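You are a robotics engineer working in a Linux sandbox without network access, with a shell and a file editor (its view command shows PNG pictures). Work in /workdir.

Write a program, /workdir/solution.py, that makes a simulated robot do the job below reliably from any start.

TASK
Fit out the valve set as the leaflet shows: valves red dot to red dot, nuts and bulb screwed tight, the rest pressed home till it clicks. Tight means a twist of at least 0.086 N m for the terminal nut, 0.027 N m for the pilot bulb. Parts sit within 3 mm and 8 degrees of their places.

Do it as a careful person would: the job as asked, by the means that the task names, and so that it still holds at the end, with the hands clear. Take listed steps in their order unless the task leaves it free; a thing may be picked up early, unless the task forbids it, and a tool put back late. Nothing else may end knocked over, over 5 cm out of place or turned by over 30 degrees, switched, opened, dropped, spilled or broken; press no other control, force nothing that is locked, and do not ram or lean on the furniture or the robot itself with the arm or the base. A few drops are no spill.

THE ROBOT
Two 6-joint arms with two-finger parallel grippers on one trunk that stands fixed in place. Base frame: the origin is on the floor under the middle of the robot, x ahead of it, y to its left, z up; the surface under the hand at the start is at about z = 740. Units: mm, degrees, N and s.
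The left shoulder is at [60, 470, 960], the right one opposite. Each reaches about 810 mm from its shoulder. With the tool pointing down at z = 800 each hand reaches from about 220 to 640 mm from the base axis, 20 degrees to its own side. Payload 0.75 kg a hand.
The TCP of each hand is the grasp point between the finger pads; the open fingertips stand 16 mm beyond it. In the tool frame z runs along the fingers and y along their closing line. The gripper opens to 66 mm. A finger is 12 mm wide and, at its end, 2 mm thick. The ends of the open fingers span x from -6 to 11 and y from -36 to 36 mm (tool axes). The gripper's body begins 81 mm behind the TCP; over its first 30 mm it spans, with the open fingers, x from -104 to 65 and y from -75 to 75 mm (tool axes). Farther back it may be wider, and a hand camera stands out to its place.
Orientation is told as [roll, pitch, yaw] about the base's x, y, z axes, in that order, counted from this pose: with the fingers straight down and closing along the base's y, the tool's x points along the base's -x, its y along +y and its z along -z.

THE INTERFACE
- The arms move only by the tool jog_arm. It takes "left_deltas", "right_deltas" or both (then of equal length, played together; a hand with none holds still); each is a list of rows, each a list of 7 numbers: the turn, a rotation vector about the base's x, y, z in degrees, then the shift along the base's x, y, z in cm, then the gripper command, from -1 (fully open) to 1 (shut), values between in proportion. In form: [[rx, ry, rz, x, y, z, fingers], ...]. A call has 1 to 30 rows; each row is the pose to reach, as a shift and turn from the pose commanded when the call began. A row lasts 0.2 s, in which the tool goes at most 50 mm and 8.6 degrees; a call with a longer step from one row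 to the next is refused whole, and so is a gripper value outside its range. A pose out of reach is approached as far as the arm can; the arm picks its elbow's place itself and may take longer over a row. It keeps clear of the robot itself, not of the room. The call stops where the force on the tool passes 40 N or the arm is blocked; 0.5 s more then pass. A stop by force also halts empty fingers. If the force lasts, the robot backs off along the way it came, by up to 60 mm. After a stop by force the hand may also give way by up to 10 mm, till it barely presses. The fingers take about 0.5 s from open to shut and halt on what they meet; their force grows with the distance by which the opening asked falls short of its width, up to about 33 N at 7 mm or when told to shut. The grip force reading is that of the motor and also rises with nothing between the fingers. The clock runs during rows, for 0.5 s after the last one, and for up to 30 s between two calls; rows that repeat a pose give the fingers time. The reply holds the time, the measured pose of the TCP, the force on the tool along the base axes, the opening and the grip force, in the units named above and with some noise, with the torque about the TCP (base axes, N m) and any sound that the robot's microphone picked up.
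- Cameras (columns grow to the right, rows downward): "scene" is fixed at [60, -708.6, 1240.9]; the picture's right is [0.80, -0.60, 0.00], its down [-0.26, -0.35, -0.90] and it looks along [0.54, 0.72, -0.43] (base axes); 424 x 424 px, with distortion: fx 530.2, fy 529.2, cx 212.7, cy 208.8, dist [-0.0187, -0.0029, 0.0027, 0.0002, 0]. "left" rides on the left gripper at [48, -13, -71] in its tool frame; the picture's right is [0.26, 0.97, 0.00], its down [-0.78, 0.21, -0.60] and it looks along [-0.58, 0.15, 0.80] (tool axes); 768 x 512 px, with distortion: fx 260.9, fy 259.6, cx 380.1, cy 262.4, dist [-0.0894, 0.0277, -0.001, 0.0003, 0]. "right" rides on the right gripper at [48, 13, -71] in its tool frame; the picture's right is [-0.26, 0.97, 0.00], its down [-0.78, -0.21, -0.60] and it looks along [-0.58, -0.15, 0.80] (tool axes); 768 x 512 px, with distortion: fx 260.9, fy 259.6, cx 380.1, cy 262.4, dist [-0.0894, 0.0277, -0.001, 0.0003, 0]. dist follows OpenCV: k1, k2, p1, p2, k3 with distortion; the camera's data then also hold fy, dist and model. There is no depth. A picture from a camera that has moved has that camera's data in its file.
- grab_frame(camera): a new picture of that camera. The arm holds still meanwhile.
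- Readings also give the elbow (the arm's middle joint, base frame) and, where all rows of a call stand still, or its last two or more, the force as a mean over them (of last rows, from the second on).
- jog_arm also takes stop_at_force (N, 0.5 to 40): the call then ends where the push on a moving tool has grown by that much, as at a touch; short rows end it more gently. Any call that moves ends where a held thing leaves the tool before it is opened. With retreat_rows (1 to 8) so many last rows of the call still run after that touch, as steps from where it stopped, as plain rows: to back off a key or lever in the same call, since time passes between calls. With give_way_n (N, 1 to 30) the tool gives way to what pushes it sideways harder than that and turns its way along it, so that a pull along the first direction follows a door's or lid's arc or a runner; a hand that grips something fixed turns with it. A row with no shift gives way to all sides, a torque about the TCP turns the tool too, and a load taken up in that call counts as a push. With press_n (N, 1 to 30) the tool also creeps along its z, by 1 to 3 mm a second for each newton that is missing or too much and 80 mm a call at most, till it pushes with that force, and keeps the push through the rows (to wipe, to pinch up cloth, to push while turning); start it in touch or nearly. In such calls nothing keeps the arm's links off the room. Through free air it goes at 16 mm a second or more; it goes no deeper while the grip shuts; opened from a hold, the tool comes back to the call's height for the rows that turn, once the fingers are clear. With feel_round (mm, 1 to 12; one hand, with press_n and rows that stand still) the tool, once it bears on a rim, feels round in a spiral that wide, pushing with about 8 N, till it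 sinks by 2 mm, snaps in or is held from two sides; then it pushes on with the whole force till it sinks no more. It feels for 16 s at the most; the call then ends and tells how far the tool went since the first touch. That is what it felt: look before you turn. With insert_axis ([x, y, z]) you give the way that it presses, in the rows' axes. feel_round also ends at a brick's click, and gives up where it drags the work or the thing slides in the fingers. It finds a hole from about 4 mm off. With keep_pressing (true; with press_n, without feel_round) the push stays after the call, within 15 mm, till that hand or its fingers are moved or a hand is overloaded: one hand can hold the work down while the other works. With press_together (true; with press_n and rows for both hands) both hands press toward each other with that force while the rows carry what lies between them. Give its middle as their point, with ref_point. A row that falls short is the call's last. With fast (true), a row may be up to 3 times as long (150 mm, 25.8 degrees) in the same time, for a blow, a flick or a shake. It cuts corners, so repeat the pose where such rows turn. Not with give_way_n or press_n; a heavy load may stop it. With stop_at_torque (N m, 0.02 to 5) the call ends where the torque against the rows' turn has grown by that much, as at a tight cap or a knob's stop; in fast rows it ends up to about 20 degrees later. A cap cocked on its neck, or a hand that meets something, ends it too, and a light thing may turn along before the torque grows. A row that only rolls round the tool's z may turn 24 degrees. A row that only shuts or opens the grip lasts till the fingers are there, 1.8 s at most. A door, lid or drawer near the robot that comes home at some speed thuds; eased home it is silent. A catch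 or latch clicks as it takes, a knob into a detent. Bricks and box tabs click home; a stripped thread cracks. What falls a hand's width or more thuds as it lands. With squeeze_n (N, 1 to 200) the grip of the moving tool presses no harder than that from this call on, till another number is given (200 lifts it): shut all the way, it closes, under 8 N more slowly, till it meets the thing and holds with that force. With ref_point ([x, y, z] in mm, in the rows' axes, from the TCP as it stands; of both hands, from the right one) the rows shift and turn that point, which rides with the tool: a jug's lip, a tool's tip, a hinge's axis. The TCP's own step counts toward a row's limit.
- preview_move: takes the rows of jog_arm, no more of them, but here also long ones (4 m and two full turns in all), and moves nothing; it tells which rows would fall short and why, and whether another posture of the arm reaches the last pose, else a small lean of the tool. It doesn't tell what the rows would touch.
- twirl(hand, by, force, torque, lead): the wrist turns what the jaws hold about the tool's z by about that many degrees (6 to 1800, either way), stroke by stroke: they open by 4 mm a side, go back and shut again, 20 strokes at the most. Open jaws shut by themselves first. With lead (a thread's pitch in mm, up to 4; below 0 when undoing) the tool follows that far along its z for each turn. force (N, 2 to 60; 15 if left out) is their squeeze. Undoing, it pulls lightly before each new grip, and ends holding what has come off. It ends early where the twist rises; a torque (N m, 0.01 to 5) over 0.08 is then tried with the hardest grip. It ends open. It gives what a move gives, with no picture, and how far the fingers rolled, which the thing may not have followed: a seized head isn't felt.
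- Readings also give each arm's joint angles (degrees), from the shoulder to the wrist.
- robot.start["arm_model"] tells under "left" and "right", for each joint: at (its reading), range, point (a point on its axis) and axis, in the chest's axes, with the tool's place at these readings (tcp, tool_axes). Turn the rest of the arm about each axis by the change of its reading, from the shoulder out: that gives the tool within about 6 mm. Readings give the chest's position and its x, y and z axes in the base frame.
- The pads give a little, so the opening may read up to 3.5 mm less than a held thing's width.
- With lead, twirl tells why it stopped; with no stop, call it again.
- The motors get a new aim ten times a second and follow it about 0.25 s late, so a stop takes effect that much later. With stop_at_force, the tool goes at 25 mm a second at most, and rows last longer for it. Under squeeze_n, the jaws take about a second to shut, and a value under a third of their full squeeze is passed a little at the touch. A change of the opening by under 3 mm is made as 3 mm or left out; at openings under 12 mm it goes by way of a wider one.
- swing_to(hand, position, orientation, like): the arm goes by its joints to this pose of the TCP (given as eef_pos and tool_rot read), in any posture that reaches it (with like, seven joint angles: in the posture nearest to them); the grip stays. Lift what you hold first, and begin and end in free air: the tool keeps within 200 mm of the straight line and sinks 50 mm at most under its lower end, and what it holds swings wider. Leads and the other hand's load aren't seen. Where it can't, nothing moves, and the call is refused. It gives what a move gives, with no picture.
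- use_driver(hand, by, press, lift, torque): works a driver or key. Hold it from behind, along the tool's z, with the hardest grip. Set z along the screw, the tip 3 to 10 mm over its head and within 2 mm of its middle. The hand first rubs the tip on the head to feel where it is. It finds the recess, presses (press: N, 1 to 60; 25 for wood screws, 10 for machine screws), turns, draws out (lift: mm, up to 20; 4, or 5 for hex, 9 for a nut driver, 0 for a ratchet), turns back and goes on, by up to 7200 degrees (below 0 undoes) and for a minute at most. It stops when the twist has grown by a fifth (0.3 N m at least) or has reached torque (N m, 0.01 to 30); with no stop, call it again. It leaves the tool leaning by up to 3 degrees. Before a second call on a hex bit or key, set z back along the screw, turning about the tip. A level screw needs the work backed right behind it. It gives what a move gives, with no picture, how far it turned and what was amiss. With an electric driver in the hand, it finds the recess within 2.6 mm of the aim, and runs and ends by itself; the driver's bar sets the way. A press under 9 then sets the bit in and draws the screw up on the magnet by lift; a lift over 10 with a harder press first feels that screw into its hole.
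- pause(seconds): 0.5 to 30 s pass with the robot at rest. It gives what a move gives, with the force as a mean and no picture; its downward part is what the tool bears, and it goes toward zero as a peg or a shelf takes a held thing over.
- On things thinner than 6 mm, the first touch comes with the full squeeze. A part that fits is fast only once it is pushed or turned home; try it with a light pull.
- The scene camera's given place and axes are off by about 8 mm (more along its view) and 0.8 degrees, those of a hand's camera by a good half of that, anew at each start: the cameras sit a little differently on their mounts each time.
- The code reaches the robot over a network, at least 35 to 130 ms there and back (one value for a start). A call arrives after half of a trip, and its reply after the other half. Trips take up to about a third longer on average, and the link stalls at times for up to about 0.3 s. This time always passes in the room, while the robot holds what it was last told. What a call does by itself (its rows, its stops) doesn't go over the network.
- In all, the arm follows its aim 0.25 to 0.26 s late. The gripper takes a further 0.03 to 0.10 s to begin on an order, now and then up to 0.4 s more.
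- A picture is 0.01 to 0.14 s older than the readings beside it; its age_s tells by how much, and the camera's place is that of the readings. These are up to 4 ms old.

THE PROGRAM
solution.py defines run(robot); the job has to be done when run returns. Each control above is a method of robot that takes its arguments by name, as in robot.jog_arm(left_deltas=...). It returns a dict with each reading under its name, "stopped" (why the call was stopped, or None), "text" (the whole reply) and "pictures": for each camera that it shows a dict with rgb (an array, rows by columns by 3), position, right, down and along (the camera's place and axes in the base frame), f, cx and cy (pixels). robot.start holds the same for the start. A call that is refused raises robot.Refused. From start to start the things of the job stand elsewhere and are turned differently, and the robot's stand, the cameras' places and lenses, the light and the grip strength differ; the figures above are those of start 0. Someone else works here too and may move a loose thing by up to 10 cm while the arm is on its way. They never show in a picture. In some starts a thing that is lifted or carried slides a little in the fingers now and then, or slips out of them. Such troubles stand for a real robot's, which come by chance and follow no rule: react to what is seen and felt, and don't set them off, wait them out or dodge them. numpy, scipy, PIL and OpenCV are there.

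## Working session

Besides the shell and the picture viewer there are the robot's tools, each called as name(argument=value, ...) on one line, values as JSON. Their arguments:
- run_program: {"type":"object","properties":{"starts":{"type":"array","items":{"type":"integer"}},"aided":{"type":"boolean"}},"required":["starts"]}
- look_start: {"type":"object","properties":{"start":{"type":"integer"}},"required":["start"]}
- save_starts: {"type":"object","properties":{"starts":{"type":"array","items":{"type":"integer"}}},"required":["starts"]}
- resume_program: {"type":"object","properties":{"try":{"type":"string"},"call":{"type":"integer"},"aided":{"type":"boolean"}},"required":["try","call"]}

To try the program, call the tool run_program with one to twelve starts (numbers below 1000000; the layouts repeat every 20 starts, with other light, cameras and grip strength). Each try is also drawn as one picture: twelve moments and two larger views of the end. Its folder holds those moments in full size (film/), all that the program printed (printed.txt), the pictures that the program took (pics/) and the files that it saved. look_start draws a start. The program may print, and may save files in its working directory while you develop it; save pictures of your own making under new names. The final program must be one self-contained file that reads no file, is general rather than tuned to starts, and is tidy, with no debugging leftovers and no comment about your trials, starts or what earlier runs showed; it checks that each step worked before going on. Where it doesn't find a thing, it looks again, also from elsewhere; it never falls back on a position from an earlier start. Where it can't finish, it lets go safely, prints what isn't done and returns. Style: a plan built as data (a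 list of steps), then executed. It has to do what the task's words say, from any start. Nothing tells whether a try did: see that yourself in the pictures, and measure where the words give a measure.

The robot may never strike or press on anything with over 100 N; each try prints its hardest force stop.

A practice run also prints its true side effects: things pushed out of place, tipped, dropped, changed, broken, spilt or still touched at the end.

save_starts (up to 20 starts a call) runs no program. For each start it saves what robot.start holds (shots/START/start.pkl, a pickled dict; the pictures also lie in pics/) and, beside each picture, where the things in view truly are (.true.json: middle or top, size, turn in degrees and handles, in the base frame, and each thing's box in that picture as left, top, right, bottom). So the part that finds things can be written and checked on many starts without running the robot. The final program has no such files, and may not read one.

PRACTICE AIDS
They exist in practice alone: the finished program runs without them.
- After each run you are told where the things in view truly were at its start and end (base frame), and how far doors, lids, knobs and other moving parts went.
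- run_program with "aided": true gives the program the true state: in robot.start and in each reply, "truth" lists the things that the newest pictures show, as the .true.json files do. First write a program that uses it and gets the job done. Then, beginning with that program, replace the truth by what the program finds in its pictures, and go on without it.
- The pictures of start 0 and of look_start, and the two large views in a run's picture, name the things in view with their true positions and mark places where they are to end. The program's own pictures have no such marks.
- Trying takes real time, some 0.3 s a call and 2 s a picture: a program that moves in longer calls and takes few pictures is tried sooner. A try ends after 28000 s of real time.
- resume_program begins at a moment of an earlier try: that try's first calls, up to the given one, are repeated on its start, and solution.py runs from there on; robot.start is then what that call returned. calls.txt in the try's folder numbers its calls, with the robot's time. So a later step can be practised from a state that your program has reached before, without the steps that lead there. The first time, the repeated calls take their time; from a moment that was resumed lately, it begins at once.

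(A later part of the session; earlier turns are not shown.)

```bash
cd /workdir && sed -n 1975,2064p solution.py; cat dev/truthfit.py; head -3 dev/t024.txt
```

```text
                return
            except SETBACKS as trouble:
                print(f'withdrawing: {trouble}')


# ----------------------------------------------------------------------------------------
# The job
# ----------------------------------------------------------------------------------------
UPRIGHT, LYING = (0, 0, 0), (0, 90, 0)
RESISTOR = Kind(width=42.2, tips=2, bite=3.5, top=12, entry=6, caught=7.5, turns=(0, 180), closing=(90,), room=10,
                rolls=True, stands=False, sunk=2)
BULB = Kind(width=16, tips=16.5, bite=5, top=31.5, entry=9.8, caught=6.5, room=10, squeeze=12, strokes=(90, 70, 50),
            turning=1200, twist=0.027, last_squeeze=16, stands=False, sunk=9.5, rests=(UPRIGHT, LYING))
STRAP = Kind(width=12.1, tips=0.5, bite=6, top=9.1, entry=10.5, caught=3.5, turns=(0, 180))
NUT = Kind(width=18.7, tips=4.5, bite=4, top=11.25, entry=9.7, caught=7, room=10, squeeze=24, strokes=(70, 55, 40),
           turning=3200, twist=0.086, rests=(UPRIGHT, LYING))
KNOB = Kind(width=20.8, tips=3.5, bite=4.5, top=17.2, entry=12, caught=8.5, rests=(UPRIGHT, LYING))
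WHEEL = Kind(width=28.3, tips=7, bite=4, top=19.5, entry=13, caught=8.5)
CONDENSER = Kind(width=16.2, tips=22, bite=8, top=44.9, entry=12, caught=9, turns=(0, 180), closing=(90,),
                 stands=False, sunk=11.5, rests=(UPRIGHT, LYING))
COIL = Kind(width=14.5, tips=56, bite=8, top=77, entry=12, caught=9.3, turns=(0, 180), closing=(90,),
            stands=False, sunk=11, misjudged=5, rests=(UPRIGHT, LYING))
VALVE = Kind(width=39.5, tips=55, bite=8, top=84, entry=12, caught=9.5, turns=(0,), closing=ANY_TURN, room=12,
             sunk=11, misjudged=0.9, rests=(UPRIGHT, (0, 84.5, 0)), dot=(0, -10.47, 83.6))


@dataclass
class Step:
    name: str
    kind: Kind
    shape: Shape
    stand: str                          # what the part lies on at first
    store: tuple                        # its place there
    seat: tuple                         # its place on the case, the height counted from the panel
    actions: tuple                      # names of the Fitter's actions

    @property
    def place(self):
        return pose(np.add(self.seat, (0, 0, PANEL)))


PRESS, SCREW, LAY = (('fetch', 'insert', last, 'confirm') for last in ('press', 'screw', 'lay'))
PRESS_UPRIGHT = ('fetch', 'insert', 'press', 'straighten')
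PLAN = [
    Step('resistor', RESISTOR, resistor_shape(), 'board', (-25.9, 30.9, 7.8), (26, 2, 4), PRESS),
    Step('pilot bulb', BULB, bulb_shape(), 'board', (34, -19, 8), (124, 2, 2.9), SCREW),
    Step('copper strap', STRAP, strap_shape(), 'board', (-26, -19, 16), (103, -60, 11.6), LAY),
    Step('left nut', NUT, nut_shape(), 'board', (-30, -100, 8), (80, -60, 13.1), SCREW),
    Step('right nut', NUT, nut_shape(), 'board', (30, -100, 8), (126, -60, 13.1), SCREW),
    Step('left knob', KNOB, knob_shape(), 'board', (-30, -59, 8), (-4, -60, 1.9), PRESS),
    Step('right knob', KNOB, knob_shape(), 'board', (30, -59, 8), (34, -60, 1.9), PRESS),
    Step('left wheel', WHEEL, wheel_shape(), 'board', (-30, 95, 8), (-115, -58, 1.9), PRESS),
    Step('right wheel', WHEEL, wheel_shape(), 'board', (30, 95, 8), (-57, -58, 1.9), PRESS),
    Step('condenser', CONDENSER, condenser_shape(), 'board', (32.1, 31, 10), (78, 2, 1), PRESS),
    Step('green coil', COIL, coil_shape(GREEN), 'rack', (-33.15, -75, 8), (-74, 2, 1), PRESS),
    Step('yellow coil', COIL, coil_shape(YELLOW), 'rack', (-33.15, 0, 8), (-28, 2, 1), PRESS),
    Step('red coil', COIL, coil_shape(CRIMSON), 'rack', (-33.15, 75, 8), (-120, 2, 1), PRESS),
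    Step('third valve', VALVE, valve_shape(MIRROR), 'rack', (25, -96, 8), (36, 62.2, 1), PRESS_UPRIGHT),
    Step('second valve', VALVE, valve_shape(MIRROR), 'rack', (25, -32, 8), (-36, 62.2, 1), PRESS_UPRIGHT),
    Step('blue valve', VALVE, valve_shape(BLUE), 'rack', (25, 32, 8), (108, 62.2, 1), PRESS_UPRIGHT),
    Step('first valve', VALVE, valve_shape(MIRROR), 'rack', (25, 96, 8), (-108, 62.2, 1), PRESS_UPRIGHT),
]

# Each stand: its shape and about where to begin looking for it.
STANDS = {'rack': (rack_shape(), (520, 250)), 'board': (board_shape(), (520, -280)), 'case': (case_shape(), (520, -10))}
FIRST_LOOKS = [('left', 'rack'), ('right', 'board'), ('right', 'case')]
# The hand, the stands it sees, and its place over the first of them, its heading and its lean.
CLOSE_LOOKS = [('right', ('case', 'board'), (60, -70, 170), 30, 20),
               ('right', ('board', 'case'), (0, -30, 150), 0, 0),
               ('left', ('case', 'rack'), (-60, -70, 170), -30, 20),
               ('left', ('rack', 'case'), (0, -70, 190), 0, 0)]


def furnish(robot):
    stands = {name: Thing(name, shape, at=pose((*place, TABLE), rz(-90))) for name, (shape, place) in STANDS.items()}
    parts = {step.name: Thing(step.name, step.shape, stands[step.stand], pose(step.store), step.kind) for step in PLAN}
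    return World(robot, stands, parts)


def run(robot):
    fitter, undone = Fitter(furnish(robot), PLAN), list(PLAN)
    try:
        fitter.survey(FIRST_LOOKS, CLOSE_LOOKS)
        while undone:
            fitter.carry_out(undone[0])
            undone.pop(0)
    except SETBACKS as trouble:
        print(f'Stopped: {trouble}.')
    fitter.withdraw()
    print('Not done: ' + ', '.join(step.name for step in undone) + '.' if undone else 'All parts are fitted.')
import numpy as np,sys
# order: case(x,y,yaw); v2 v1 v3 blue red green yellow cond res whL whR knL knR nutL
SEAT=np.array([(-36,60.3),(-108,60.3),(36,60.3),(108,60.3),(-120,2),(-74,2),(-28,2),(78,2),(26,2),(-115,-58),(-57,-58),(-4,-60),(34,-60),(80,-60)])
NAMES='v2 v1 v3 blue red green yel cond res whL whR knL knR nut'.split()
allo=[]
for line in open(sys.argv[1]):
    t=line.split(); 
    if not t: continue
    v=np.array(t[1:],float); c=v[:3]; P=v[3:].reshape(-1,2); n=len(P); S=SEAT[:n]
    best=None
    for yaw in c[2]+np.arange(-.5,.51,.05):
        a=np.radians(yaw); R=np.array([[np.cos(a),-np.sin(a)],[np.sin(a),np.cos(a)]])
        use=[k for k in (4,5,6,7,9,10,11,12,13) if k<n]; d=P-S@R.T
        o=np.clip(np.r_[d[use],[c[:2]]].mean(0),c[:2]-.5,c[:2]+.5); e=(d-o)@R; w=np.array([.4 if k in(4,5,6) else 1 for k in use]); cost=(w*(e[use]**2).sum(1)).sum()
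        if best is None or cost<best[0]: best=(cost,e)
    e=best[1]; allo.append(np.r_[e,np.full((14-n,2),np.nan)])
    print(t[0],' '.join('%s(%.1f %.1f)'%(NAMES[k],*e[k]) for k in range(9)),'rest max %.1f'%np.linalg.norm(e[9:],axis=1).max())
A=np.array(allo)
for k in range(14): print(NAMES[k],'mean',np.nanmean(A[:,k],0).round(1),'sd',np.nanstd(A[:,k],0).round(1),'max %.1f'%np.nanmax(np.linalg.norm(A[:,k],axis=1)))
504 482 -5 -97 547 24 556 95 537 -48 527 -121 499 114 493 68 487 23 474 -83 480 -30 438 116 431 59 423 6 418 -31 412 -77
505 498 1 -91 560 37 560 109 559 -35 558 -108 502 121 501 75 501 29 499 -77 500 -25 442 117 441 59 438 6 438 -32 437 -78
507 560 5 -90 621 42 619 116 620 -31 622 -104 561 125 562 79 562 33 563 -73 563 -21 501 119 502 61 500 8 501 -30 501 -76
```

```bash
cd /workdir && cp solution.py dev/final_b.py && md5sum solution.py && sed -i 's/60\.3/62.0/g' dev/truthfit.py
```

```text
02e1f210b224e5e277b8c7f014d9613c  solution.py
```

run_program(starts=[600,601,602,603,606,608,611,614,616,617,618,619])

```text
start 600: the program ran to its end; ended at 1631 s after 1130 calls; force stops 0; side effects: none; picture: runs/028_start600/film.png
truly, at the start (base frame, mm): valve set case middle [566.0, -2.0, 777.0], turned -86.0 degrees; copper strap middle [503.0, -246.0, 760.0], turned -94.0 degrees; silvered valve middle [473.0, 233.0, 791.0], turned -85.0 degrees; silvered valve middle [600.0, 244.0, 791.0], turned -85.0 degrees; silvered valve middle [409.0, 228.0, 791.0], turned -85.0 degrees; blue valve middle [536.0, 239.0, 791.0], turned -85.0 degrees; red coil middle [575.0, 300.0, 787.0], turned -85.0 degrees; green coil middle [425.0, 288.0, 787.0], turned -85.0 degrees; yellow coil middle [500.0, 294.0, 787.0], turned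 -85.0 degrees; plug-in condenser middle [549.0, -308.0, 773.0], turned -94.0 degrees; resistor cartridge middle [553.0, -250.0, 754.0], turned -94.0 degrees; tuning wheel middle [617.0, -250.0, 758.0], turned -94.0 degrees; tuning wheel middle [613.0, -310.0, 758.0], turned -94.0 degrees; small knob middle [464.0, -240.0, 756.0], turned -94.0 degrees; small knob middle [460.0, -299.0, 756.0], turned -94.0 degrees; terminal nut middle [423.0, -237.0, 753.0], turned -94.0 degrees
truly, at the end (base frame, mm): valve set case middle [562.0, -4.0, 777.0], turned -88.0 degrees; copper strap middle [506.0, -110.0, 808.0], turned -87.0 degrees; silvered valve middle [622.0, 34.0, 837.0], turned -89.0 degrees; silvered valve middle [620.0, 106.0, 837.0], turned -88.0 degrees; silvered valve middle [625.0, -38.0, 837.0], turned -87.0 degrees; blue valve middle [628.0, -110.0, 837.0], turned -88.0 degrees; red coil middle [560.0, 116.0, 832.0], turned -87.0 degrees; green coil middle [562.0, 70.0, 832.0], turned -87.0 degrees; yellow coil middle [563.0, 24.0, 832.0], turned -87.0 degrees; plug-in condenser middle [567.0, -82.0, 816.0], turned -88.0 degrees; resistor cartridge middle [565.0, -29.0, 802.0], turned -88.0 degrees; tuning wheel middle [500.0, 108.0, 804.0], turned -28.0 degrees; tuning wheel middle [502.0, 50.0, 804.0], turned -133.0 degrees; small knob middle [502.0, -3.0, 803.0], turned -43.0 degrees; small knob middle [504.0, -41.0, 803.0], turned -43.0 degrees; terminal nut middle [505.0, -87.0, 811.0], turned -80.0 degrees
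left nut: the left nut is not where it was
All parts are fitted.

start 601: the program ran to its end; ended at 1584 s after 1140 calls; force stops 0; side effects: none; picture: runs/028_start601/film.png
truly, at the start (base frame, mm): valve set case middle [573.0, -6.0, 777.0], turned -91.0 degrees; copper strap middle [512.0, -256.0, 760.0], turned -80.0 degrees; silvered valve middle [560.0, 259.0, 791.0], turned -84.0 degrees; silvered valve middle [687.0, 273.0, 791.0], turned -84.0 degrees; silvered valve middle [496.0, 252.0, 791.0], turned -84.0 degrees; blue valve middle [623.0, 266.0, 791.0], turned -84.0 degrees; red coil middle [660.0, 328.0, 787.0], turned -84.0 degrees; green coil middle [511.0, 312.0, 787.0], turned -84.0 degrees; yellow coil middle [585.0, 320.0, 787.0], turned -84.0 degrees; plug-in condenser middle [571.0, -305.0, 773.0], turned -80.0 degrees; resistor cartridge middle [560.0, -248.0, 754.0], turned -80.0 degrees; tuning wheel middle [623.0, -233.0, 758.0], turned -80.0 degrees; tuning wheel middle [633.0, -293.0, 758.0], turned -80.0 degrees; small knob middle [471.0, -259.0, 756.0], turned -80.0 degrees; small knob middle [482.0, -318.0, 756.0], turned -80.0 degrees; terminal nut middle [431.0, -266.0, 753.0], turned -80.0 degrees
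truly, at the end (base frame, mm): valve set case middle [573.0, -6.0, 777.0], turned -91.0 degrees; copper strap middle [511.0, -108.0, 808.0], turned -92.0 degrees; silvered valve middle [635.0, 28.0, 837.0], turned -91.0 degrees; silvered valve middle [637.0, 100.0, 837.0], turned -92.0 degrees; silvered valve middle [633.0, -44.0, 837.0], turned -92.0 degrees; blue valve middle [632.0, -116.0, 837.0], turned -91.0 degrees; red coil middle [578.0, 114.0, 832.0], turned -92.0 degrees; green coil middle [577.0, 68.0, 832.0], turned -90.0 degrees; yellow coil middle [575.0, 22.0, 832.0], turned -92.0 degrees; plug-in condenser middle [573.0, -84.0, 816.0], turned -92.0 degrees; resistor cartridge middle [574.0, -32.0, 802.0], turned -91.0 degrees; tuning wheel middle [518.0, 110.0, 804.0], turned -32.0 degrees; tuning wheel middle [516.0, 52.0, 804.0], turned -121.0 degrees; small knob middle [513.0, -1.0, 803.0], turned -16.0 degrees; small knob middle [512.0, -39.0, 803.0], turned -16.0 degrees; terminal nut middle [511.0, -85.0, 811.0], turned 175.0 degrees
All parts are fitted.

start 602: the program ran to its end; ended at 1435 s after 988 calls; force stops 0; side effects: none; picture: runs/028_start602/film.png
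truly, at the start (base frame, mm): valve set case middle [502.0, -97.0, 777.0], turned -95.0 degrees; copper strap middle [537.0, -328.0, 760.0], turned -86.0 degrees; silvered valve middle [467.0, 165.0, 791.0], turned -106.0 degrees; silvered valve middle [590.0, 129.0, 791.0], turned -106.0 degrees; silvered valve middle [406.0, 183.0, 791.0], turned -106.0 degrees; blue valve middle [529.0, 147.0, 791.0], turned -106.0 degrees; red coil middle [586.0, 190.0, 787.0], turned -106.0 degrees; green coil middle [442.0, 232.0, 787.0], turned -106.0 degrees; yellow coil middle [514.0, 211.0, 787.0], turned -106.0 degrees; plug-in condenser middle [591.0, -381.0, 773.0], turned -86.0 degrees; resistor cartridge middle [586.0, -324.0, 754.0], turned -86.0 degrees; tuning wheel middle [650.0, -315.0, 758.0], turned -86.0 degrees; tuning wheel middle [655.0, -375.0, 758.0], turned -86.0 degrees; small knob middle [497.0, -327.0, 756.0], turned -86.0 degrees; small knob middle [501.0, -386.0, 756.0], turned -86.0 degrees; terminal nut middle [456.0, -330.0, 753.0], turned -86.0 degrees
truly, at the end (base frame, mm): valve set case middle [501.0, -96.0, 777.0], turned -96.0 degrees; copper strap middle [430.0, -192.0, 808.0], turned -96.0 degrees; silvered valve middle [567.0, -67.0, 837.0], turned -96.0 degrees; silvered valve middle [574.0, 5.0, 837.0], turned -97.0 degrees; silvered valve middle [558.0, -139.0, 837.0], turned -96.0 degrees; blue valve middle [551.0, -210.0, 837.0], turned -97.0 degrees; red coil middle [516.0, 23.0, 832.0], turned -96.0 degrees; green coil middle [511.0, -22.0, 832.0], turned -96.0 degrees; yellow coil middle [506.0, -68.0, 832.0], turned -96.0 degrees; plug-in condenser middle [494.0, -174.0, 816.0], turned -96.0 degrees; resistor cartridge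 middle [500.0, -121.0, 802.0], turned -96.0 degrees; tuning wheel middle [455.0, 25.0, 804.0], turned -51.0 degrees; tuning wheel middle [449.0, -33.0, 804.0], turned -36.0 degrees; small knob middle [442.0, -85.0, 803.0], turned -51.0 degrees; small knob middle [437.0, -123.0, 803.0], turned -66.0 degrees; terminal nut middle [433.0, -169.0, 811.0], turned 6.0 degrees
All parts are fitted.

start 603: the program ran to its end; ended at 1336 s after 946 calls; force stops 0; side effects: none; picture: runs/028_start603/film.png
truly, at the start (base frame, mm): valve set case middle [507.0, -1.0, 777.0], turned -95.0 degrees; copper strap middle [508.0, -238.0, 760.0], turned -88.0 degrees; silvered valve middle [471.0, 231.0, 791.0], turned -97.0 degrees; silvered valve middle [598.0, 216.0, 791.0], turned -97.0 degrees; silvered valve middle [407.0, 239.0, 791.0], turned -97.0 degrees; blue valve middle [535.0, 224.0, 791.0], turned -97.0 degrees; red coil middle [584.0, 276.0, 787.0], turned -97.0 degrees; green coil middle [435.0, 294.0, 787.0], turned -97.0 degrees; yellow coil middle [510.0, 285.0, 787.0], turned -97.0 degrees; plug-in condenser middle [560.0, -294.0, 773.0], turned -88.0 degrees; resistor cartridge middle [557.0, -236.0, 754.0], turned -88.0 degrees; tuning wheel middle [621.0, -230.0, 758.0], turned -88.0 degrees; tuning wheel middle [624.0, -290.0, 758.0], turned -88.0 degrees; small knob middle [468.0, -236.0, 756.0], turned -88.0 degrees; small knob middle [470.0, -296.0, 756.0], turned -88.0 degrees; terminal nut middle [427.0, -237.0, 753.0], turned -88.0 degrees
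truly, at the end (base frame, mm): valve set case middle [505.0, -2.0, 777.0], turned -95.0 degrees; copper strap middle [437.0, -100.0, 808.0], turned -96.0 degrees; silvered valve middle [570.0, 28.0, 837.0], turned -95.0 degrees; silvered valve middle [577.0, 100.0, 837.0], turned -96.0 degrees; silvered valve middle [563.0, -44.0, 837.0], turned -95.0 degrees; blue valve middle [556.0, -117.0, 837.0], turned -96.0 degrees; red coil middle [518.0, 117.0, 832.0], turned -95.0 degrees; green coil middle [514.0, 71.0, 832.0], turned -96.0 degrees; yellow coil middle [510.0, 25.0, 832.0], turned -94.0 degrees; plug-in condenser middle [500.0, -80.0, 816.0], turned -95.0 degrees; resistor cartridge middle [505.0, -29.0, 802.0], turned -95.0 degrees; tuning wheel middle [453.0, 60.0, 804.0], turned -35.0 degrees; small knob middle [446.0, 7.0, 803.0], turned 7.0 degrees; small knob middle [442.0, -31.0, 803.0], turned -50.0 degrees; terminal nut middle [438.0, -76.0, 811.0], turned -9.0 degrees; terminal nut middle [434.0, -122.0, 811.0], turned -8.0 degrees
left knob: the left knob is not where it was
All parts are fitted.

start 606: the program ran to its end; ended at 1477 s after 1048 calls; force stops 0; side effects: none; picture: runs/028_start606/film.png
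truly, at the start (base frame, mm): valve set case middle [547.0, 3.0, 777.0], turned -86.0 degrees; copper strap middle [488.0, -229.0, 760.0], turned -93.0 degrees; silvered valve middle [542.0, 244.0, 791.0], turned -80.0 degrees; silvered valve middle [668.0, 266.0, 791.0], turned -80.0 degrees; silvered valve middle [479.0, 232.0, 791.0], turned -80.0 degrees; blue valve middle [605.0, 255.0, 791.0], turned -80.0 degrees; red coil middle [637.0, 319.0, 787.0], turned -80.0 degrees; green coil middle [489.0, 293.0, 787.0], turned -80.0 degrees; yellow coil middle [563.0, 306.0, 787.0], turned -80.0 degrees; plug-in condenser middle [535.0, -290.0, 773.0], turned -93.0 degrees; resistor cartridge middle [537.0, -232.0, 754.0], turned -93.0 degrees; tuning wheel middle [602.0, -232.0, 758.0], turned -93.0 degrees; tuning wheel middle [599.0, -292.0, 758.0], turned -93.0 degrees; small knob middle [448.0, -223.0, 756.0], turned -93.0 degrees; small knob middle [445.0, -283.0, 756.0], turned -93.0 degrees; terminal nut middle [407.0, -221.0, 753.0], turned -93.0 degrees
truly, at the end (base frame, mm): valve set case middle [547.0, 3.0, 777.0], turned -86.0 degrees; copper strap middle [494.0, -103.0, 808.0], turned -86.0 degrees; silvered valve middle [606.0, 43.0, 837.0], turned -86.0 degrees; silvered valve middle [603.0, 114.0, 837.0], turned -86.0 degrees; silvered valve middle [611.0, -30.0, 837.0], turned -86.0 degrees; blue valve middle [616.0, -101.0, 837.0], turned -86.0 degrees; red coil middle [541.0, 123.0, 832.0], turned -86.0 degrees; green coil middle [544.0, 77.0, 832.0], turned -87.0 degrees; yellow coil middle [547.0, 31.0, 832.0], turned -85.0 degrees; plug-in condenser middle [554.0, -75.0, 816.0], turned -86.0 degrees; resistor cartridge middle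 [550.0, -24.0, 802.0], turned -86.0 degrees; tuning wheel middle [482.0, 114.0, 804.0], turned -27.0 degrees; tuning wheel middle [485.0, 56.0, 804.0], turned -132.0 degrees; small knob middle [487.0, 3.0, 803.0], turned -132.0 degrees; small knob middle [489.0, -35.0, 803.0], turned -117.0 degrees; terminal nut middle [492.0, -81.0, 811.0], turned -37.0 degrees
All parts are fitted.

start 608: the program ran to its end; ended at 1543 s after 1058 calls; force stops 0; side effects: none; picture: runs/028_start608/film.png
truly, at the start (base frame, mm): valve set case middle [543.0, 4.0, 777.0], turned -94.0 degrees; copper strap middle [494.0, -222.0, 760.0], turned -92.0 degrees; silvered valve middle [536.0, 265.0, 791.0], turned -91.0 degrees; silvered valve middle [664.0, 264.0, 791.0], turned -91.0 degrees; silvered valve middle [472.0, 266.0, 791.0], turned -91.0 degrees; blue valve middle [600.0, 265.0, 791.0], turned -91.0 degrees; red coil middle [643.0, 322.0, 787.0], turned -91.0 degrees; green coil middle [493.0, 324.0, 787.0], turned -91.0 degrees; yellow coil middle [568.0, 323.0, 787.0], turned -91.0 degrees; plug-in condenser middle [541.0, -282.0, 773.0], turned -92.0 degrees; resistor cartridge middle [543.0, -224.0, 754.0], turned -92.0 degrees; tuning wheel middle [608.0, -223.0, 758.0], turned -92.0 degrees; tuning wheel middle [605.0, -283.0, 758.0], turned -92.0 degrees; small knob middle [454.0, -217.0, 756.0], turned -92.0 degrees; small knob middle [451.0, -277.0, 756.0], turned -92.0 degrees; terminal nut middle [413.0, -215.0, 753.0], turned -92.0 degrees
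truly, at the end (base frame, mm): valve set case middle [542.0, 4.0, 777.0], turned -94.0 degrees; copper strap middle [475.0, -96.0, 808.0], turned -94.0 degrees; silvered valve middle [606.0, 36.0, 837.0], turned -94.0 degrees; silvered valve middle [611.0, 107.0, 837.0], turned -94.0 degrees; silvered valve middle [601.0, -37.0, 837.0], turned -93.0 degrees; blue valve middle [597.0, -109.0, 837.0], turned -94.0 degrees; red coil middle [552.0, 123.0, 832.0], turned -93.0 degrees; green coil middle [549.0, 77.0, 832.0], turned -93.0 degrees; yellow coil middle [546.0, 31.0, 832.0], turned -93.0 degrees; plug-in condenser middle [539.0, -74.0, 816.0], turned -94.0 degrees; resistor cartridge middle [542.0, -23.0, 802.0], turned -94.0 degrees; tuning wheel middle [492.0, 122.0, 804.0], turned -36.0 degrees; tuning wheel middle [488.0, 64.0, 804.0], turned -124.0 degrees; small knob middle [482.0, 12.0, 803.0], turned -124.0 degrees; small knob middle [480.0, -26.0, 803.0], turned -49.0 degrees; terminal nut middle [477.0, -72.0, 811.0], turned -14.0 degrees
right nut: the right nut is not where it was
All parts are fitted.

start 611: the program ran to its end; ended at 1509 s after 1116 calls; force stops 0; side effects: none; picture: runs/028_start611/film.png
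truly, at the start (base frame, mm): valve set case middle [559.0, -8.0, 777.0], turned -84.0 degrees; copper strap middle [433.0, -254.0, 760.0], turned -83.0 degrees; silvered valve middle [464.0, 242.0, 791.0], turned -72.0 degrees; silvered valve middle [586.0, 282.0, 791.0], turned -72.0 degrees; silvered valve middle [404.0, 222.0, 791.0], turned -72.0 degrees; blue valve middle [525.0, 262.0, 791.0], turned -72.0 degrees; red coil middle [548.0, 330.0, 787.0], turned -72.0 degrees; green coil middle [405.0, 284.0, 787.0], turned -72.0 degrees; yellow coil middle [477.0, 307.0, 787.0], turned -72.0 degrees; plug-in condenser middle [490.0, -305.0, 773.0], turned -83.0 degrees; resistor cartridge middle [482.0, -247.0, 754.0], turned -83.0 degrees; tuning wheel middle [545.0, -235.0, 758.0], turned -83.0 degrees; tuning wheel middle [553.0, -295.0, 758.0], turned -83.0 degrees; small knob middle [393.0, -255.0, 756.0], turned -83.0 degrees; small knob middle [400.0, -315.0, 756.0], turned -83.0 degrees; terminal nut middle [352.0, -260.0, 753.0], turned -83.0 degrees
truly, at the end (base frame, mm): valve set case middle [556.0, -10.0, 777.0], turned -85.0 degrees; copper strap middle [505.0, -118.0, 808.0], turned -85.0 degrees; silvered valve middle [613.0, 31.0, 837.0], turned -84.0 degrees; silvered valve middle [608.0, 103.0, 837.0], turned -85.0 degrees; silvered valve middle [620.0, -42.0, 837.0], turned -85.0 degrees; blue valve middle [626.0, -112.0, 837.0], turned -84.0 degrees; red coil middle [547.0, 109.0, 832.0], turned -84.0 degrees; green coil middle [551.0, 63.0, 832.0], turned -84.0 degrees; yellow coil middle [555.0, 18.0, 832.0], turned -85.0 degrees; plug-in condenser middle [564.0, -88.0, 816.0], turned -85.0 degrees; resistor cartridge middle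 [560.0, -36.0, 802.0], turned -85.0 degrees; tuning wheel middle [488.0, 99.0, 804.0], turned -145.0 degrees; tuning wheel middle [493.0, 41.0, 804.0], turned -127.0 degrees; small knob middle [496.0, -12.0, 803.0], turned -10.0 degrees; small knob middle [499.0, -49.0, 803.0], turned -115.0 degrees; terminal nut middle [503.0, -95.0, 811.0], turned -5.0 degrees
All parts are fitted.

start 614: the program ran to its end; ended at 1364 s after 914 calls; force stops 0; side effects: none; picture: runs/028_start614/film.png
truly, at the start (base frame, mm): valve set case middle [495.0, 4.0, 777.0], turned -91.0 degrees; copper strap middle [500.0, -239.0, 760.0], turned -94.0 degrees; silvered valve middle [462.0, 229.0, 791.0], turned -93.0 degrees; silvered valve middle [590.0, 223.0, 791.0], turned -93.0 degrees; silvered valve middle [398.0, 232.0, 791.0], turned -93.0 degrees; blue valve middle [526.0, 226.0, 791.0], turned -93.0 degrees; red coil middle [572.0, 282.0, 787.0], turned -93.0 degrees; green coil middle [422.0, 289.0, 787.0], turned -93.0 degrees; yellow coil middle [497.0, 286.0, 787.0], turned -93.0 degrees; plug-in condenser middle [546.0, -301.0, 773.0], turned -94.0 degrees; resistor cartridge middle [549.0, -243.0, 754.0], turned -94.0 degrees; tuning wheel middle [614.0, -243.0, 758.0], turned -94.0 degrees; tuning wheel middle [610.0, -303.0, 758.0], turned -94.0 degrees; small knob middle [460.0, -233.0, 756.0], turned -94.0 degrees; small knob middle [456.0, -293.0, 756.0], turned -94.0 degrees; terminal nut middle [419.0, -230.0, 753.0], turned -94.0 degrees
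truly, at the end (base frame, mm): valve set case middle [493.0, 3.0, 777.0], turned -92.0 degrees; copper strap middle [430.0, -98.0, 808.0], turned -91.0 degrees; silvered valve middle [556.0, 38.0, 837.0], turned -92.0 degrees; silvered valve middle [558.0, 110.0, 837.0], turned -92.0 degrees; silvered valve middle [554.0, -34.0, 837.0], turned -92.0 degrees; blue valve middle [552.0, -107.0, 837.0], turned -92.0 degrees; red coil middle [499.0, 123.0, 832.0], turned -93.0 degrees; green coil middle [497.0, 77.0, 832.0], turned -92.0 degrees; yellow coil middle [496.0, 31.0, 832.0], turned -91.0 degrees; plug-in condenser middle [493.0, -75.0, 816.0], turned -92.0 degrees; resistor cartridge middle [494.0, -23.0, 802.0], turned -92.0 degrees; tuning wheel middle [439.0, 120.0, 804.0], turned -17.0 degrees; tuning wheel middle [437.0, 62.0, 804.0], turned -32.0 degrees; small knob middle [433.0, 9.0, 803.0], turned -77.0 degrees; small knob middle [432.0, -29.0, 803.0], turned -77.0 degrees; terminal nut middle [431.0, -75.0, 811.0], turned -5.0 degrees
All parts are fitted.

start 616: the program ran to its end; ended at 1395 s after 935 calls; force stops 0; side effects: none; picture: runs/028_start616/film.png
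truly, at the start (base frame, mm): valve set case middle [506.0, -10.0, 777.0], turned -95.0 degrees; copper strap middle [525.0, -243.0, 760.0], turned -82.0 degrees; silvered valve middle [483.0, 224.0, 791.0], turned -92.0 degrees; silvered valve middle [611.0, 219.0, 791.0], turned -92.0 degrees; silvered valve middle [419.0, 226.0, 791.0], turned -92.0 degrees; blue valve middle [547.0, 222.0, 791.0], turned -92.0 degrees; red coil middle [592.0, 278.0, 787.0], turned -92.0 degrees; green coil middle [442.0, 284.0, 787.0], turned -92.0 degrees; yellow coil middle [517.0, 281.0, 787.0], turned -92.0 degrees; plug-in condenser middle [583.0, -294.0, 773.0], turned -82.0 degrees; resistor cartridge middle [574.0, -236.0, 754.0], turned -82.0 degrees; tuning wheel middle [638.0, -223.0, 758.0], turned -82.0 degrees; tuning wheel middle [646.0, -283.0, 758.0], turned -82.0 degrees; small knob middle [485.0, -244.0, 756.0], turned -82.0 degrees; small knob middle [493.0, -304.0, 756.0], turned -82.0 degrees; terminal nut middle [444.0, -250.0, 753.0], turned -82.0 degrees
truly, at the end (base frame, mm): valve set case middle [504.0, -11.0, 777.0], turned -96.0 degrees; copper strap middle [433.0, -108.0, 808.0], turned -97.0 degrees; silvered valve middle [569.0, 18.0, 837.0], turned -95.0 degrees; silvered valve middle [576.0, 90.0, 837.0], turned -96.0 degrees; silvered valve middle [562.0, -53.0, 837.0], turned -96.0 degrees; blue valve middle [554.0, -125.0, 837.0], turned -96.0 degrees; red coil middle [519.0, 108.0, 832.0], turned -97.0 degrees; green coil middle [514.0, 62.0, 832.0], turned -95.0 degrees; yellow coil middle [509.0, 17.0, 832.0], turned -95.0 degrees; plug-in condenser middle [498.0, -89.0, 816.0], turned -96.0 degrees; resistor cartridge middle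 [503.0, -38.0, 802.0], turned -96.0 degrees; tuning wheel middle [458.0, 109.0, 804.0], turned -21.0 degrees; tuning wheel middle [452.0, 52.0, 804.0], turned -51.0 degrees; small knob middle [445.0, -1.0, 803.0], turned -51.0 degrees; small knob middle [441.0, -39.0, 803.0], turned -51.0 degrees; terminal nut middle [436.0, -84.0, 811.0], turned 5.0 degrees
All parts are fitted.

start 617: the program ran to its end; ended at 1591 s after 1108 calls; force stops 0; side effects: none; picture: runs/028_start617/film.png
truly, at the start (base frame, mm): valve set case middle [575.0, 2.0, 777.0], turned -83.0 degrees; copper strap middle [557.0, -251.0, 760.0], turned -80.0 degrees; silvered valve middle [476.0, 285.0, 791.0], turned -116.0 degrees; silvered valve middle [592.0, 230.0, 791.0], turned -116.0 degrees; silvered valve middle [418.0, 313.0, 791.0], turned -116.0 degrees; blue valve middle [534.0, 257.0, 791.0], turned -116.0 degrees; red coil middle [598.0, 291.0, 787.0], turned -116.0 degrees; green coil middle [462.0, 356.0, 787.0], turned -116.0 degrees; yellow coil middle [530.0, 323.0, 787.0], turned -116.0 degrees; plug-in condenser middle [617.0, -299.0, 773.0], turned -80.0 degrees; resistor cartridge middle [606.0, -242.0, 754.0], turned -80.0 degrees; tuning wheel middle [668.0, -227.0, 758.0], turned -80.0 degrees; tuning wheel middle [679.0, -286.0, 758.0], turned -80.0 degrees; small knob middle [517.0, -254.0, 756.0], turned -80.0 degrees; small knob middle [528.0, -313.0, 756.0], turned -80.0 degrees; terminal nut middle [477.0, -262.0, 753.0], turned -80.0 degrees
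truly, at the end (base frame, mm): valve set case middle [572.0, -1.0, 777.0], turned -83.0 degrees; copper strap middle [524.0, -110.0, 808.0], turned -83.0 degrees; silvered valve middle [629.0, 43.0, 837.0], turned -83.0 degrees; silvered valve middle [622.0, 114.0, 837.0], turned -84.0 degrees; silvered valve middle [638.0, -29.0, 837.0], turned -85.0 degrees; blue valve middle [646.0, -101.0, 837.0], turned -83.0 degrees; red coil middle [561.0, 119.0, 832.0], turned -83.0 degrees; green coil middle [566.0, 73.0, 832.0], turned -84.0 degrees; yellow coil middle [571.0, 27.0, 832.0], turned -85.0 degrees; plug-in condenser middle [583.0, -78.0, 816.0], turned -83.0 degrees; resistor cartridge middle [578.0, -27.0, 802.0], turned -83.0 degrees; tuning wheel middle [502.0, 107.0, 804.0], turned -24.0 degrees; tuning wheel middle [508.0, 49.0, 804.0], turned -53.0 degrees; small knob middle [512.0, -4.0, 803.0], turned -8.0 degrees; small knob middle [517.0, -41.0, 803.0], turned -24.0 degrees; terminal nut middle [522.0, -87.0, 811.0], turned 34.0 degrees
All parts are fitted.

start 618: the program ran to its end; ended at 1338 s after 922 calls; force stops 0; side effects: none; picture: runs/028_start618/film.png
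truly, at the start (base frame, mm): valve set case middle [492.0, -3.0, 777.0], turned -85.0 degrees; copper strap middle [543.0, -251.0, 760.0], turned -83.0 degrees; silvered valve middle [473.0, 222.0, 791.0], turned -86.0 degrees; silvered valve middle [601.0, 231.0, 791.0], turned -86.0 degrees; silvered valve middle [409.0, 217.0, 791.0], turned -86.0 degrees; blue valve middle [537.0, 226.0, 791.0], turned -86.0 degrees; red coil middle [575.0, 288.0, 787.0], turned -86.0 degrees; green coil middle [426.0, 276.0, 787.0], turned -86.0 degrees; yellow coil middle [500.0, 282.0, 787.0], turned -86.0 degrees; plug-in condenser middle [599.0, -303.0, 773.0], turned -83.0 degrees; resistor cartridge middle [592.0, -246.0, 754.0], turned -83.0 degrees; tuning wheel middle [655.0, -234.0, 758.0], turned -83.0 degrees; tuning wheel middle [662.0, -294.0, 758.0], turned -83.0 degrees; small knob middle [502.0, -252.0, 756.0], turned -83.0 degrees; small knob middle [509.0, -312.0, 756.0], turned -83.0 degrees; terminal nut middle [462.0, -257.0, 753.0], turned -83.0 degrees
truly, at the end (base frame, mm): valve set case middle [491.0, -4.0, 777.0], turned -86.0 degrees; copper strap middle [439.0, -111.0, 808.0], turned -86.0 degrees; silvered valve middle [550.0, 36.0, 837.0], turned -86.0 degrees; silvered valve middle [545.0, 108.0, 837.0], turned -87.0 degrees; silvered valve middle [555.0, -35.0, 837.0], turned -85.0 degrees; blue valve middle [561.0, -108.0, 837.0], turned -86.0 degrees; red coil middle [484.0, 116.0, 832.0], turned -86.0 degrees; green coil middle [487.0, 70.0, 832.0], turned -86.0 degrees; yellow coil middle [491.0, 24.0, 832.0], turned -86.0 degrees; plug-in condenser middle [499.0, -82.0, 816.0], turned -86.0 degrees; resistor cartridge middle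 [495.0, -31.0, 802.0], turned -86.0 degrees; tuning wheel middle [424.0, 106.0, 804.0], turned -11.0 degrees; tuning wheel middle [429.0, 48.0, 804.0], turned -55.0 degrees; small knob middle [431.0, -5.0, 803.0], turned -55.0 degrees; small knob middle [434.0, -43.0, 803.0], turned -56.0 degrees; terminal nut middle [437.0, -89.0, 811.0], turned 17.0 degrees
All parts are fitted.

start 619: the program ran to its end; ended at 1374 s after 917 calls; force stops 0; side effects: none; picture: runs/028_start619/film.png
truly, at the start (base frame, mm): valve set case middle [489.0, 5.0, 777.0], turned -88.0 degrees; copper strap middle [472.0, -248.0, 760.0], turned -77.0 degrees; silvered valve middle [493.0, 260.0, 791.0], turned -92.0 degrees; silvered valve middle [621.0, 256.0, 791.0], turned -92.0 degrees; silvered valve middle [429.0, 262.0, 791.0], turned -92.0 degrees; blue valve middle [557.0, 258.0, 791.0], turned -92.0 degrees; red coil middle [602.0, 315.0, 787.0], turned -92.0 degrees; green coil middle [452.0, 319.0, 787.0], turned -92.0 degrees; yellow coil middle [527.0, 317.0, 787.0], turned -92.0 degrees; plug-in condenser middle [533.0, -293.0, 773.0], turned -77.0 degrees; resistor cartridge middle [520.0, -237.0, 754.0], turned -77.0 degrees; tuning wheel middle [582.0, -219.0, 758.0], turned -77.0 degrees; tuning wheel middle [595.0, -277.0, 758.0], turned -77.0 degrees; small knob middle [432.0, -252.0, 756.0], turned -77.0 degrees; small knob middle [445.0, -311.0, 756.0], turned -77.0 degrees; terminal nut middle [392.0, -261.0, 753.0], turned -77.0 degrees
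truly, at the end (base frame, mm): valve set case middle [489.0, 5.0, 777.0], turned -88.0 degrees; copper strap middle [433.0, -100.0, 808.0], turned -88.0 degrees; silvered valve middle [549.0, 44.0, 837.0], turned -88.0 degrees; silvered valve middle [546.0, 116.0, 837.0], turned -88.0 degrees; silvered valve middle [552.0, -28.0, 837.0], turned -88.0 degrees; blue valve middle [555.0, -100.0, 837.0], turned -87.0 degrees; red coil middle [486.0, 125.0, 832.0], turned -87.0 degrees; green coil middle [488.0, 79.0, 832.0], turned -88.0 degrees; yellow coil middle [489.0, 33.0, 832.0], turned -87.0 degrees; plug-in condenser middle [494.0, -73.0, 816.0], turned -88.0 degrees; resistor cartridge middle [492.0, -21.0, 802.0], turned -88.0 degrees; tuning wheel middle [426.0, 118.0, 804.0], turned 2.0 degrees; tuning wheel middle [428.0, 60.0, 804.0], turned -28.0 degrees; small knob middle [429.0, 7.0, 803.0], turned -87.0 degrees; small knob middle [430.0, -31.0, 803.0], turned -58.0 degrees; terminal nut middle [432.0, -77.0, 811.0], turned 15.0 degrees
All parts are fitted.
```

```bash
cd /workdir && cat > dev/t028.txt <<'E'
600 562 -4 -88 622 34 620 106 625 -38 628 -110 560 116 562 70 563 24 567 -82 565 -29 500 108 502 50 502 -3 504 -41 505 -87
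601 573 -6 -91 635 28 637 100 633 -44 632 -116 578 114 577 68 575 22 573 -84 574 -32 518 110 516 52 513 -1 512 -39 511 -85
602 501 -96 -96 567 -67 574 5 558 -139 551 -210 516 23 511 -22 506 -68 494 -174 500 -121 455 25 449 -33 442 -85 437 -123 433 -169
603 505 -2 -95 570 28 577 100 563 -44 556 -117 518 117 514 71 510 25 500 -80 505 -29 458 118 453 60 446 7 442 -31 438 -76
606 547 3 -86 606 43 603 114 611 -30 616 -101 541 123 544 77 547 31 554 -75 550 -24 482 114 485 56 487 3 489 -35 492 -81
608 542 4 -94 606 36 611 107 601 -37 597 -109 552 123 549 77 546 31 539 -74 542 -23 492 122 488 64 482 12 480 -26 477 -72
611 556 -10 -85 613 31 608 103 620 -42 626 -112 547 109 551 63 555 18 564 -88 560 -36 488 99 493 41 496 -12 499 -49 503 -95
614 493 3 -92 556 38 558 110 554 -34 552 -107 499 123 497 77 496 31 493 -75 494 -23 439 120 437 62 433 9 432 -29 431 -75
616 504 -11 -96 569 18 576 90 562 -53 554 -125 519 108 514 62 509 17 498 -89 503 -38 458 109 452 52 445 -1 441 -39 436 -84
617 572 -1 -83 629 43 622 114 638 -29 646 -101 561 119 566 73 571 27 583 -78 578 -27 502 107 508 49 512 -4 517 -41 522 -87
618 491 -4 -86 550 36 545 108 555 -35 561 -108 484 116 487 70 491 24 499 -82 495 -31 424 106 429 48 431 -5 434 -43 437 -89
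619 489 5 -88 549 44 546 116 552 -28 555 -100 486 125 488 79 489 33 494 -73 492 -21 426 118 428 60 429 7 430 -31 432 -77
E
echo "(603's left wheel is a placeholder, not listed in the truth)"; python dev/truthfit.py dev/t028.txt; ls runs/028_start603 runs/028_start603/film
```

```text
(603's left wheel is a placeholder, not listed in the truth)
600 v2(-0.1 -0.8) v1(-0.1 -0.1) v3(0.0 -0.6) blue(0.1 -0.4) red(-0.4 0.4) green(-0.3 0.6) yel(-0.3 -0.2) cond(-0.3 -0.3) res(-1.3 -0.2) rest max 0.5
601 v2(0.4 -0.7) v1(0.3 -0.4) v3(0.4 -1.0) blue(0.4 -0.3) red(-0.3 0.3) green(-0.2 0.3) yel(-0.2 -0.6) cond(-0.2 -0.1) res(-0.2 -0.3) rest max 0.4
602 v2(0.3 0.7) v1(-0.0 -0.0) v3(0.9 -0.5) blue(0.2 0.1) red(0.3 0.4) green(-0.4 0.2) yel(-0.2 0.2) cond(0.5 -0.4) res(-0.8 -0.1) rest max 0.5
603 v2(-0.2 -0.3) v1(-0.5 -0.0) v3(0.1 -0.5) blue(1.5 -0.7) red(0.0 -0.3) green(0.2 -0.0) yel(0.4 0.3) cond(-0.2 0.1) res(0.6 0.3) rest max 0.5
606 v2(-0.3 -0.4) v1(0.7 1.1) v3(0.9 -0.1) blue(0.1 0.4) red(-0.3 -0.2) green(-0.2 -0.1) yel(-0.1 -0.1) cond(0.2 0.2) res(1.0 -0.6) rest max 0.4
608 v2(-0.6 -0.4) v1(0.2 -0.1) v3(0.6 -0.5) blue(0.7 0.4) red(0.2 -0.1) green(0.3 0.0) yel(0.4 0.1) cond(-0.4 0.2) res(0.6 -0.3) rest max 0.6
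611 v2(-0.3 -1.3) v1(-0.4 -0.0) v3(1.1 -0.7) blue(-0.7 -0.8) red(0.3 -0.2) green(0.5 -0.3) yel(-0.4 -0.2) cond(0.0 -0.5) res(-0.1 0.1) rest max 0.6
614 v2(-0.8 -0.3) v1(-0.8 -0.5) v3(-0.7 -0.1) blue(0.3 0.2) red(0.0 0.2) green(0.0 -0.4) yel(0.1 -0.0) cond(0.1 0.2) res(0.1 -0.4) rest max 0.3
616 v2(0.4 -0.5) v1(0.0 -1.0) v3(-0.3 -0.1) blue(0.1 -0.6) red(0.0 0.5) green(0.3 0.3) yel(-0.4 -0.0) cond(0.1 0.0) res(0.9 -0.3) rest max 0.5
617 v2(-1.1 -0.8) v1(-0.4 0.3) v3(-0.6 0.0) blue(-0.1 -0.2) red(-0.3 0.3) green(-0.1 0.0) yel(0.2 -0.2) cond(-0.1 -0.2) res(0.7 0.7) rest max 0.6
618 v2(0.5 -0.1) v1(0.3 0.5) v3(-0.3 -0.6) blue(0.9 -0.3) red(-0.4 0.3) green(-0.3 -0.2) yel(-0.1 0.2) cond(0.2 -0.1) res(1.0 -0.1) rest max 0.6
619 v2(-0.4 -0.2) v1(-0.4 -0.3) v3(-0.3 -0.1) blue(-0.3 0.0) red(0.2 0.1) green(0.2 0.3) yel(0.2 -0.6) cond(0.3 0.2) res(0.3 0.2) rest max 0.5
v2 mean [-0.2 -0.4] sd [0.5 0.5] max 1.3
v1 mean [-0.1 -0. ] sd [0.4 0.5] max 1.3
v3 mean [ 0.1 -0.4] sd [0.6 0.3] max 1.3
blue mean [ 0.3 -0.2] sd [0.5 0.4] max 1.6
red mean [-0.   0.1] sd [0.2 0.3] max 0.5
green mean [0.  0.1] sd [0.3 0.3] max 0.7
yel mean [-0.  -0.1] sd [0.3 0.3] max 0.6
cond mean [ 0. -0.] sd [0.2 0.2] max 0.7
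res mean [ 0.2 -0.1] sd [0.7 0.3] max 1.3
whL mean [0. 0.] sd [0.2 0.3] max 0.5
whR mean [ 0.1 -0.1] sd [0.2 0.2] max 0.5
knL mean [0.1 0.1] sd [0.3 0.3] max 0.6
knR mean [0. 0.] sd [0.3 0.3] max 0.6
nut mean [-0.  0.] sd [0.3 0.2] max 0.6
runs/028_start603:
calls.txt
film
film.png
pics
printed.txt
solution.py

runs/028_start603/film:
00_0s.png
01_46s.png
02_84s.png
03_147s.png
04_207s.png
05_325s.png
06_447s.png
07_651s.png
08_761s.png
09_939s.png
10_1096s.png
11_1336s.png
```

View /workdir/runs/028_start603/film.png

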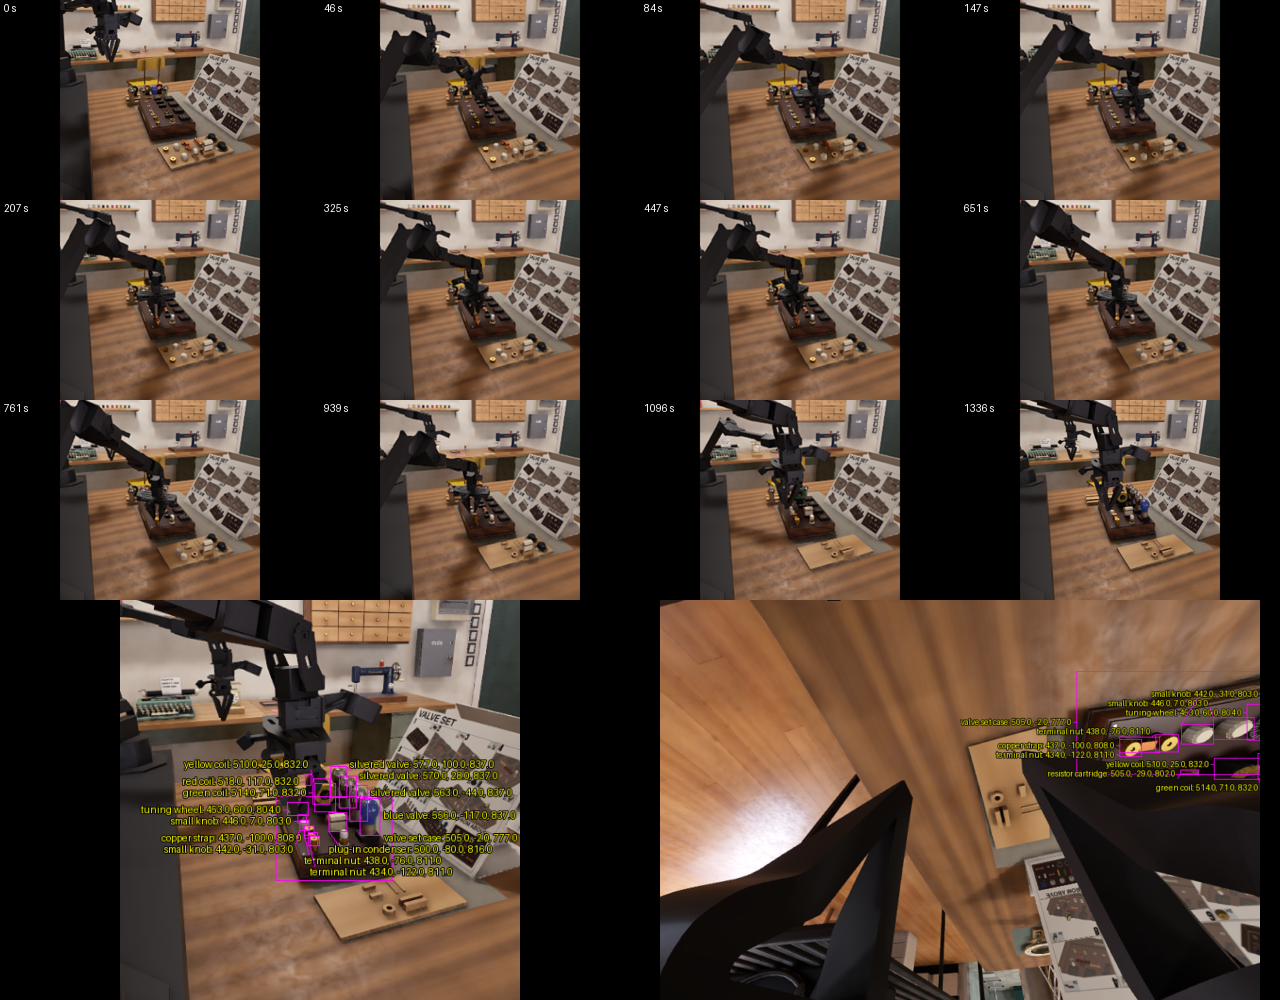

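```bash
cd /workdir && ls runs/028_start603/pics | wc -l; ls runs/028_start603/pics | tail -12; tail -8 runs/028_start603/calls.txt; cat runs/028_start603/printed.txt; cat dev/ov.py | head -40
```

```text
324
974_right.json
974_right.png
979_left.json
979_left.png
981_left.json
981_left.png
985_left.json
985_left.png
988_left.json
988_left.png
990_left.json
990_left.png
938 1328.1 s jog_arm
939 1329.1 s jog_arm
940 1330.0 s jog_arm
941 1331.4 s jog_arm
942 1331.5 s grab_frame
943 1332.6 s jog_arm
944 1333.9 s jog_arm
945 1335.9 s swing_to
left knob: the left knob is not where it was
All parts are fitted.
import sys,cv2,numpy as np,glob,os
# ov.py run tag... [crop=x,y,w,h] [cols=n] [raw] ; crops in 768x512 px of the flipped picture
run=sys.argv[1]; tags=[a for a in sys.argv[2:] if '=' not in a]; o=dict(a.split('=') for a in sys.argv[2:] if '=' in a)
x,y,w,h=map(int,o.get('crop','234,130,300,300').split(',')); cols=int(o.get('cols',3)); sc=float(o.get('s',1.6)); ims=[]
calls=[l.split() for l in open('/workdir/runs/%s/calls.txt'%run) if l[0].isdigit()]
for t in tags:
    if t.endswith('r'):
        k=sum(1 for c in calls if c[-1]=='grab_frame' and int(c[0])<=int(t[:-1])); f=sorted((g for g in glob.glob('/workdir/runs/%s/pics/*.png'%run) if not os.path.basename(g).startswith('000')),key=lambda g:int(os.path.basename(g).split('_')[0]))[k-1]
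        im=cv2.imread(f)[::-1,::-1]; im=(((im/255.)**.7)*255).astype('u1')[y:y+h,x:x+w]
    else: im=cv2.imread('/workdir/runs/%s/ov/%04d.jpg'%(run,int(t)))[2*y:2*(y+h),2*x:2*(x+w)]
    im=cv2.resize(im,(int(w*sc),int(h*sc)),interpolation=cv2.INTER_CUBIC if sc>=2 or t.endswith('r') else cv2.INTER_AREA); cv2.putText(im,t,(3,14),0,.5,(0,255,255)); ims.append(im)
while len(ims)%cols: ims.append(ims[0]*0)
cv2.imwrite('/workdir/v.png',np.vstack([np.hstack(ims[k:k+cols]) for k in range(0,len(ims),cols)]))
```

```bash
cd /workdir && cat > dev/lastpics.py <<'E'
import sys,glob,os,cv2,numpy as np
run=sys.argv[1]; side=sys.argv[2]; back=list(map(int,sys.argv[3:]))
f=sorted(glob.glob('runs/%s/pics/*_%s.png'%(run,side)),key=lambda g:int(os.path.basename(g).split('_')[0]))
ims=[(((cv2.imread(f[-k])[::-1,::-1]/255.)**.7)*255).astype('u1') for k in back]
cv2.imwrite('v.png',np.vstack([np.hstack(ims[k:k+2]) for k in range(0,len(ims),2)]))
E
python dev/lastpics.py 028_start603 left 1 3 && cp v.png v2.png && python dev/lastpics.py 028_start603 right 1 3 && python -c "
import cv2,numpy as np
cv2.imwrite('/workdir/v.png',np.vstack([cv2.imread('/workdir/v2.png'),cv2.imread('/workdir/v.png')]))"
```

```text
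(no output)
```

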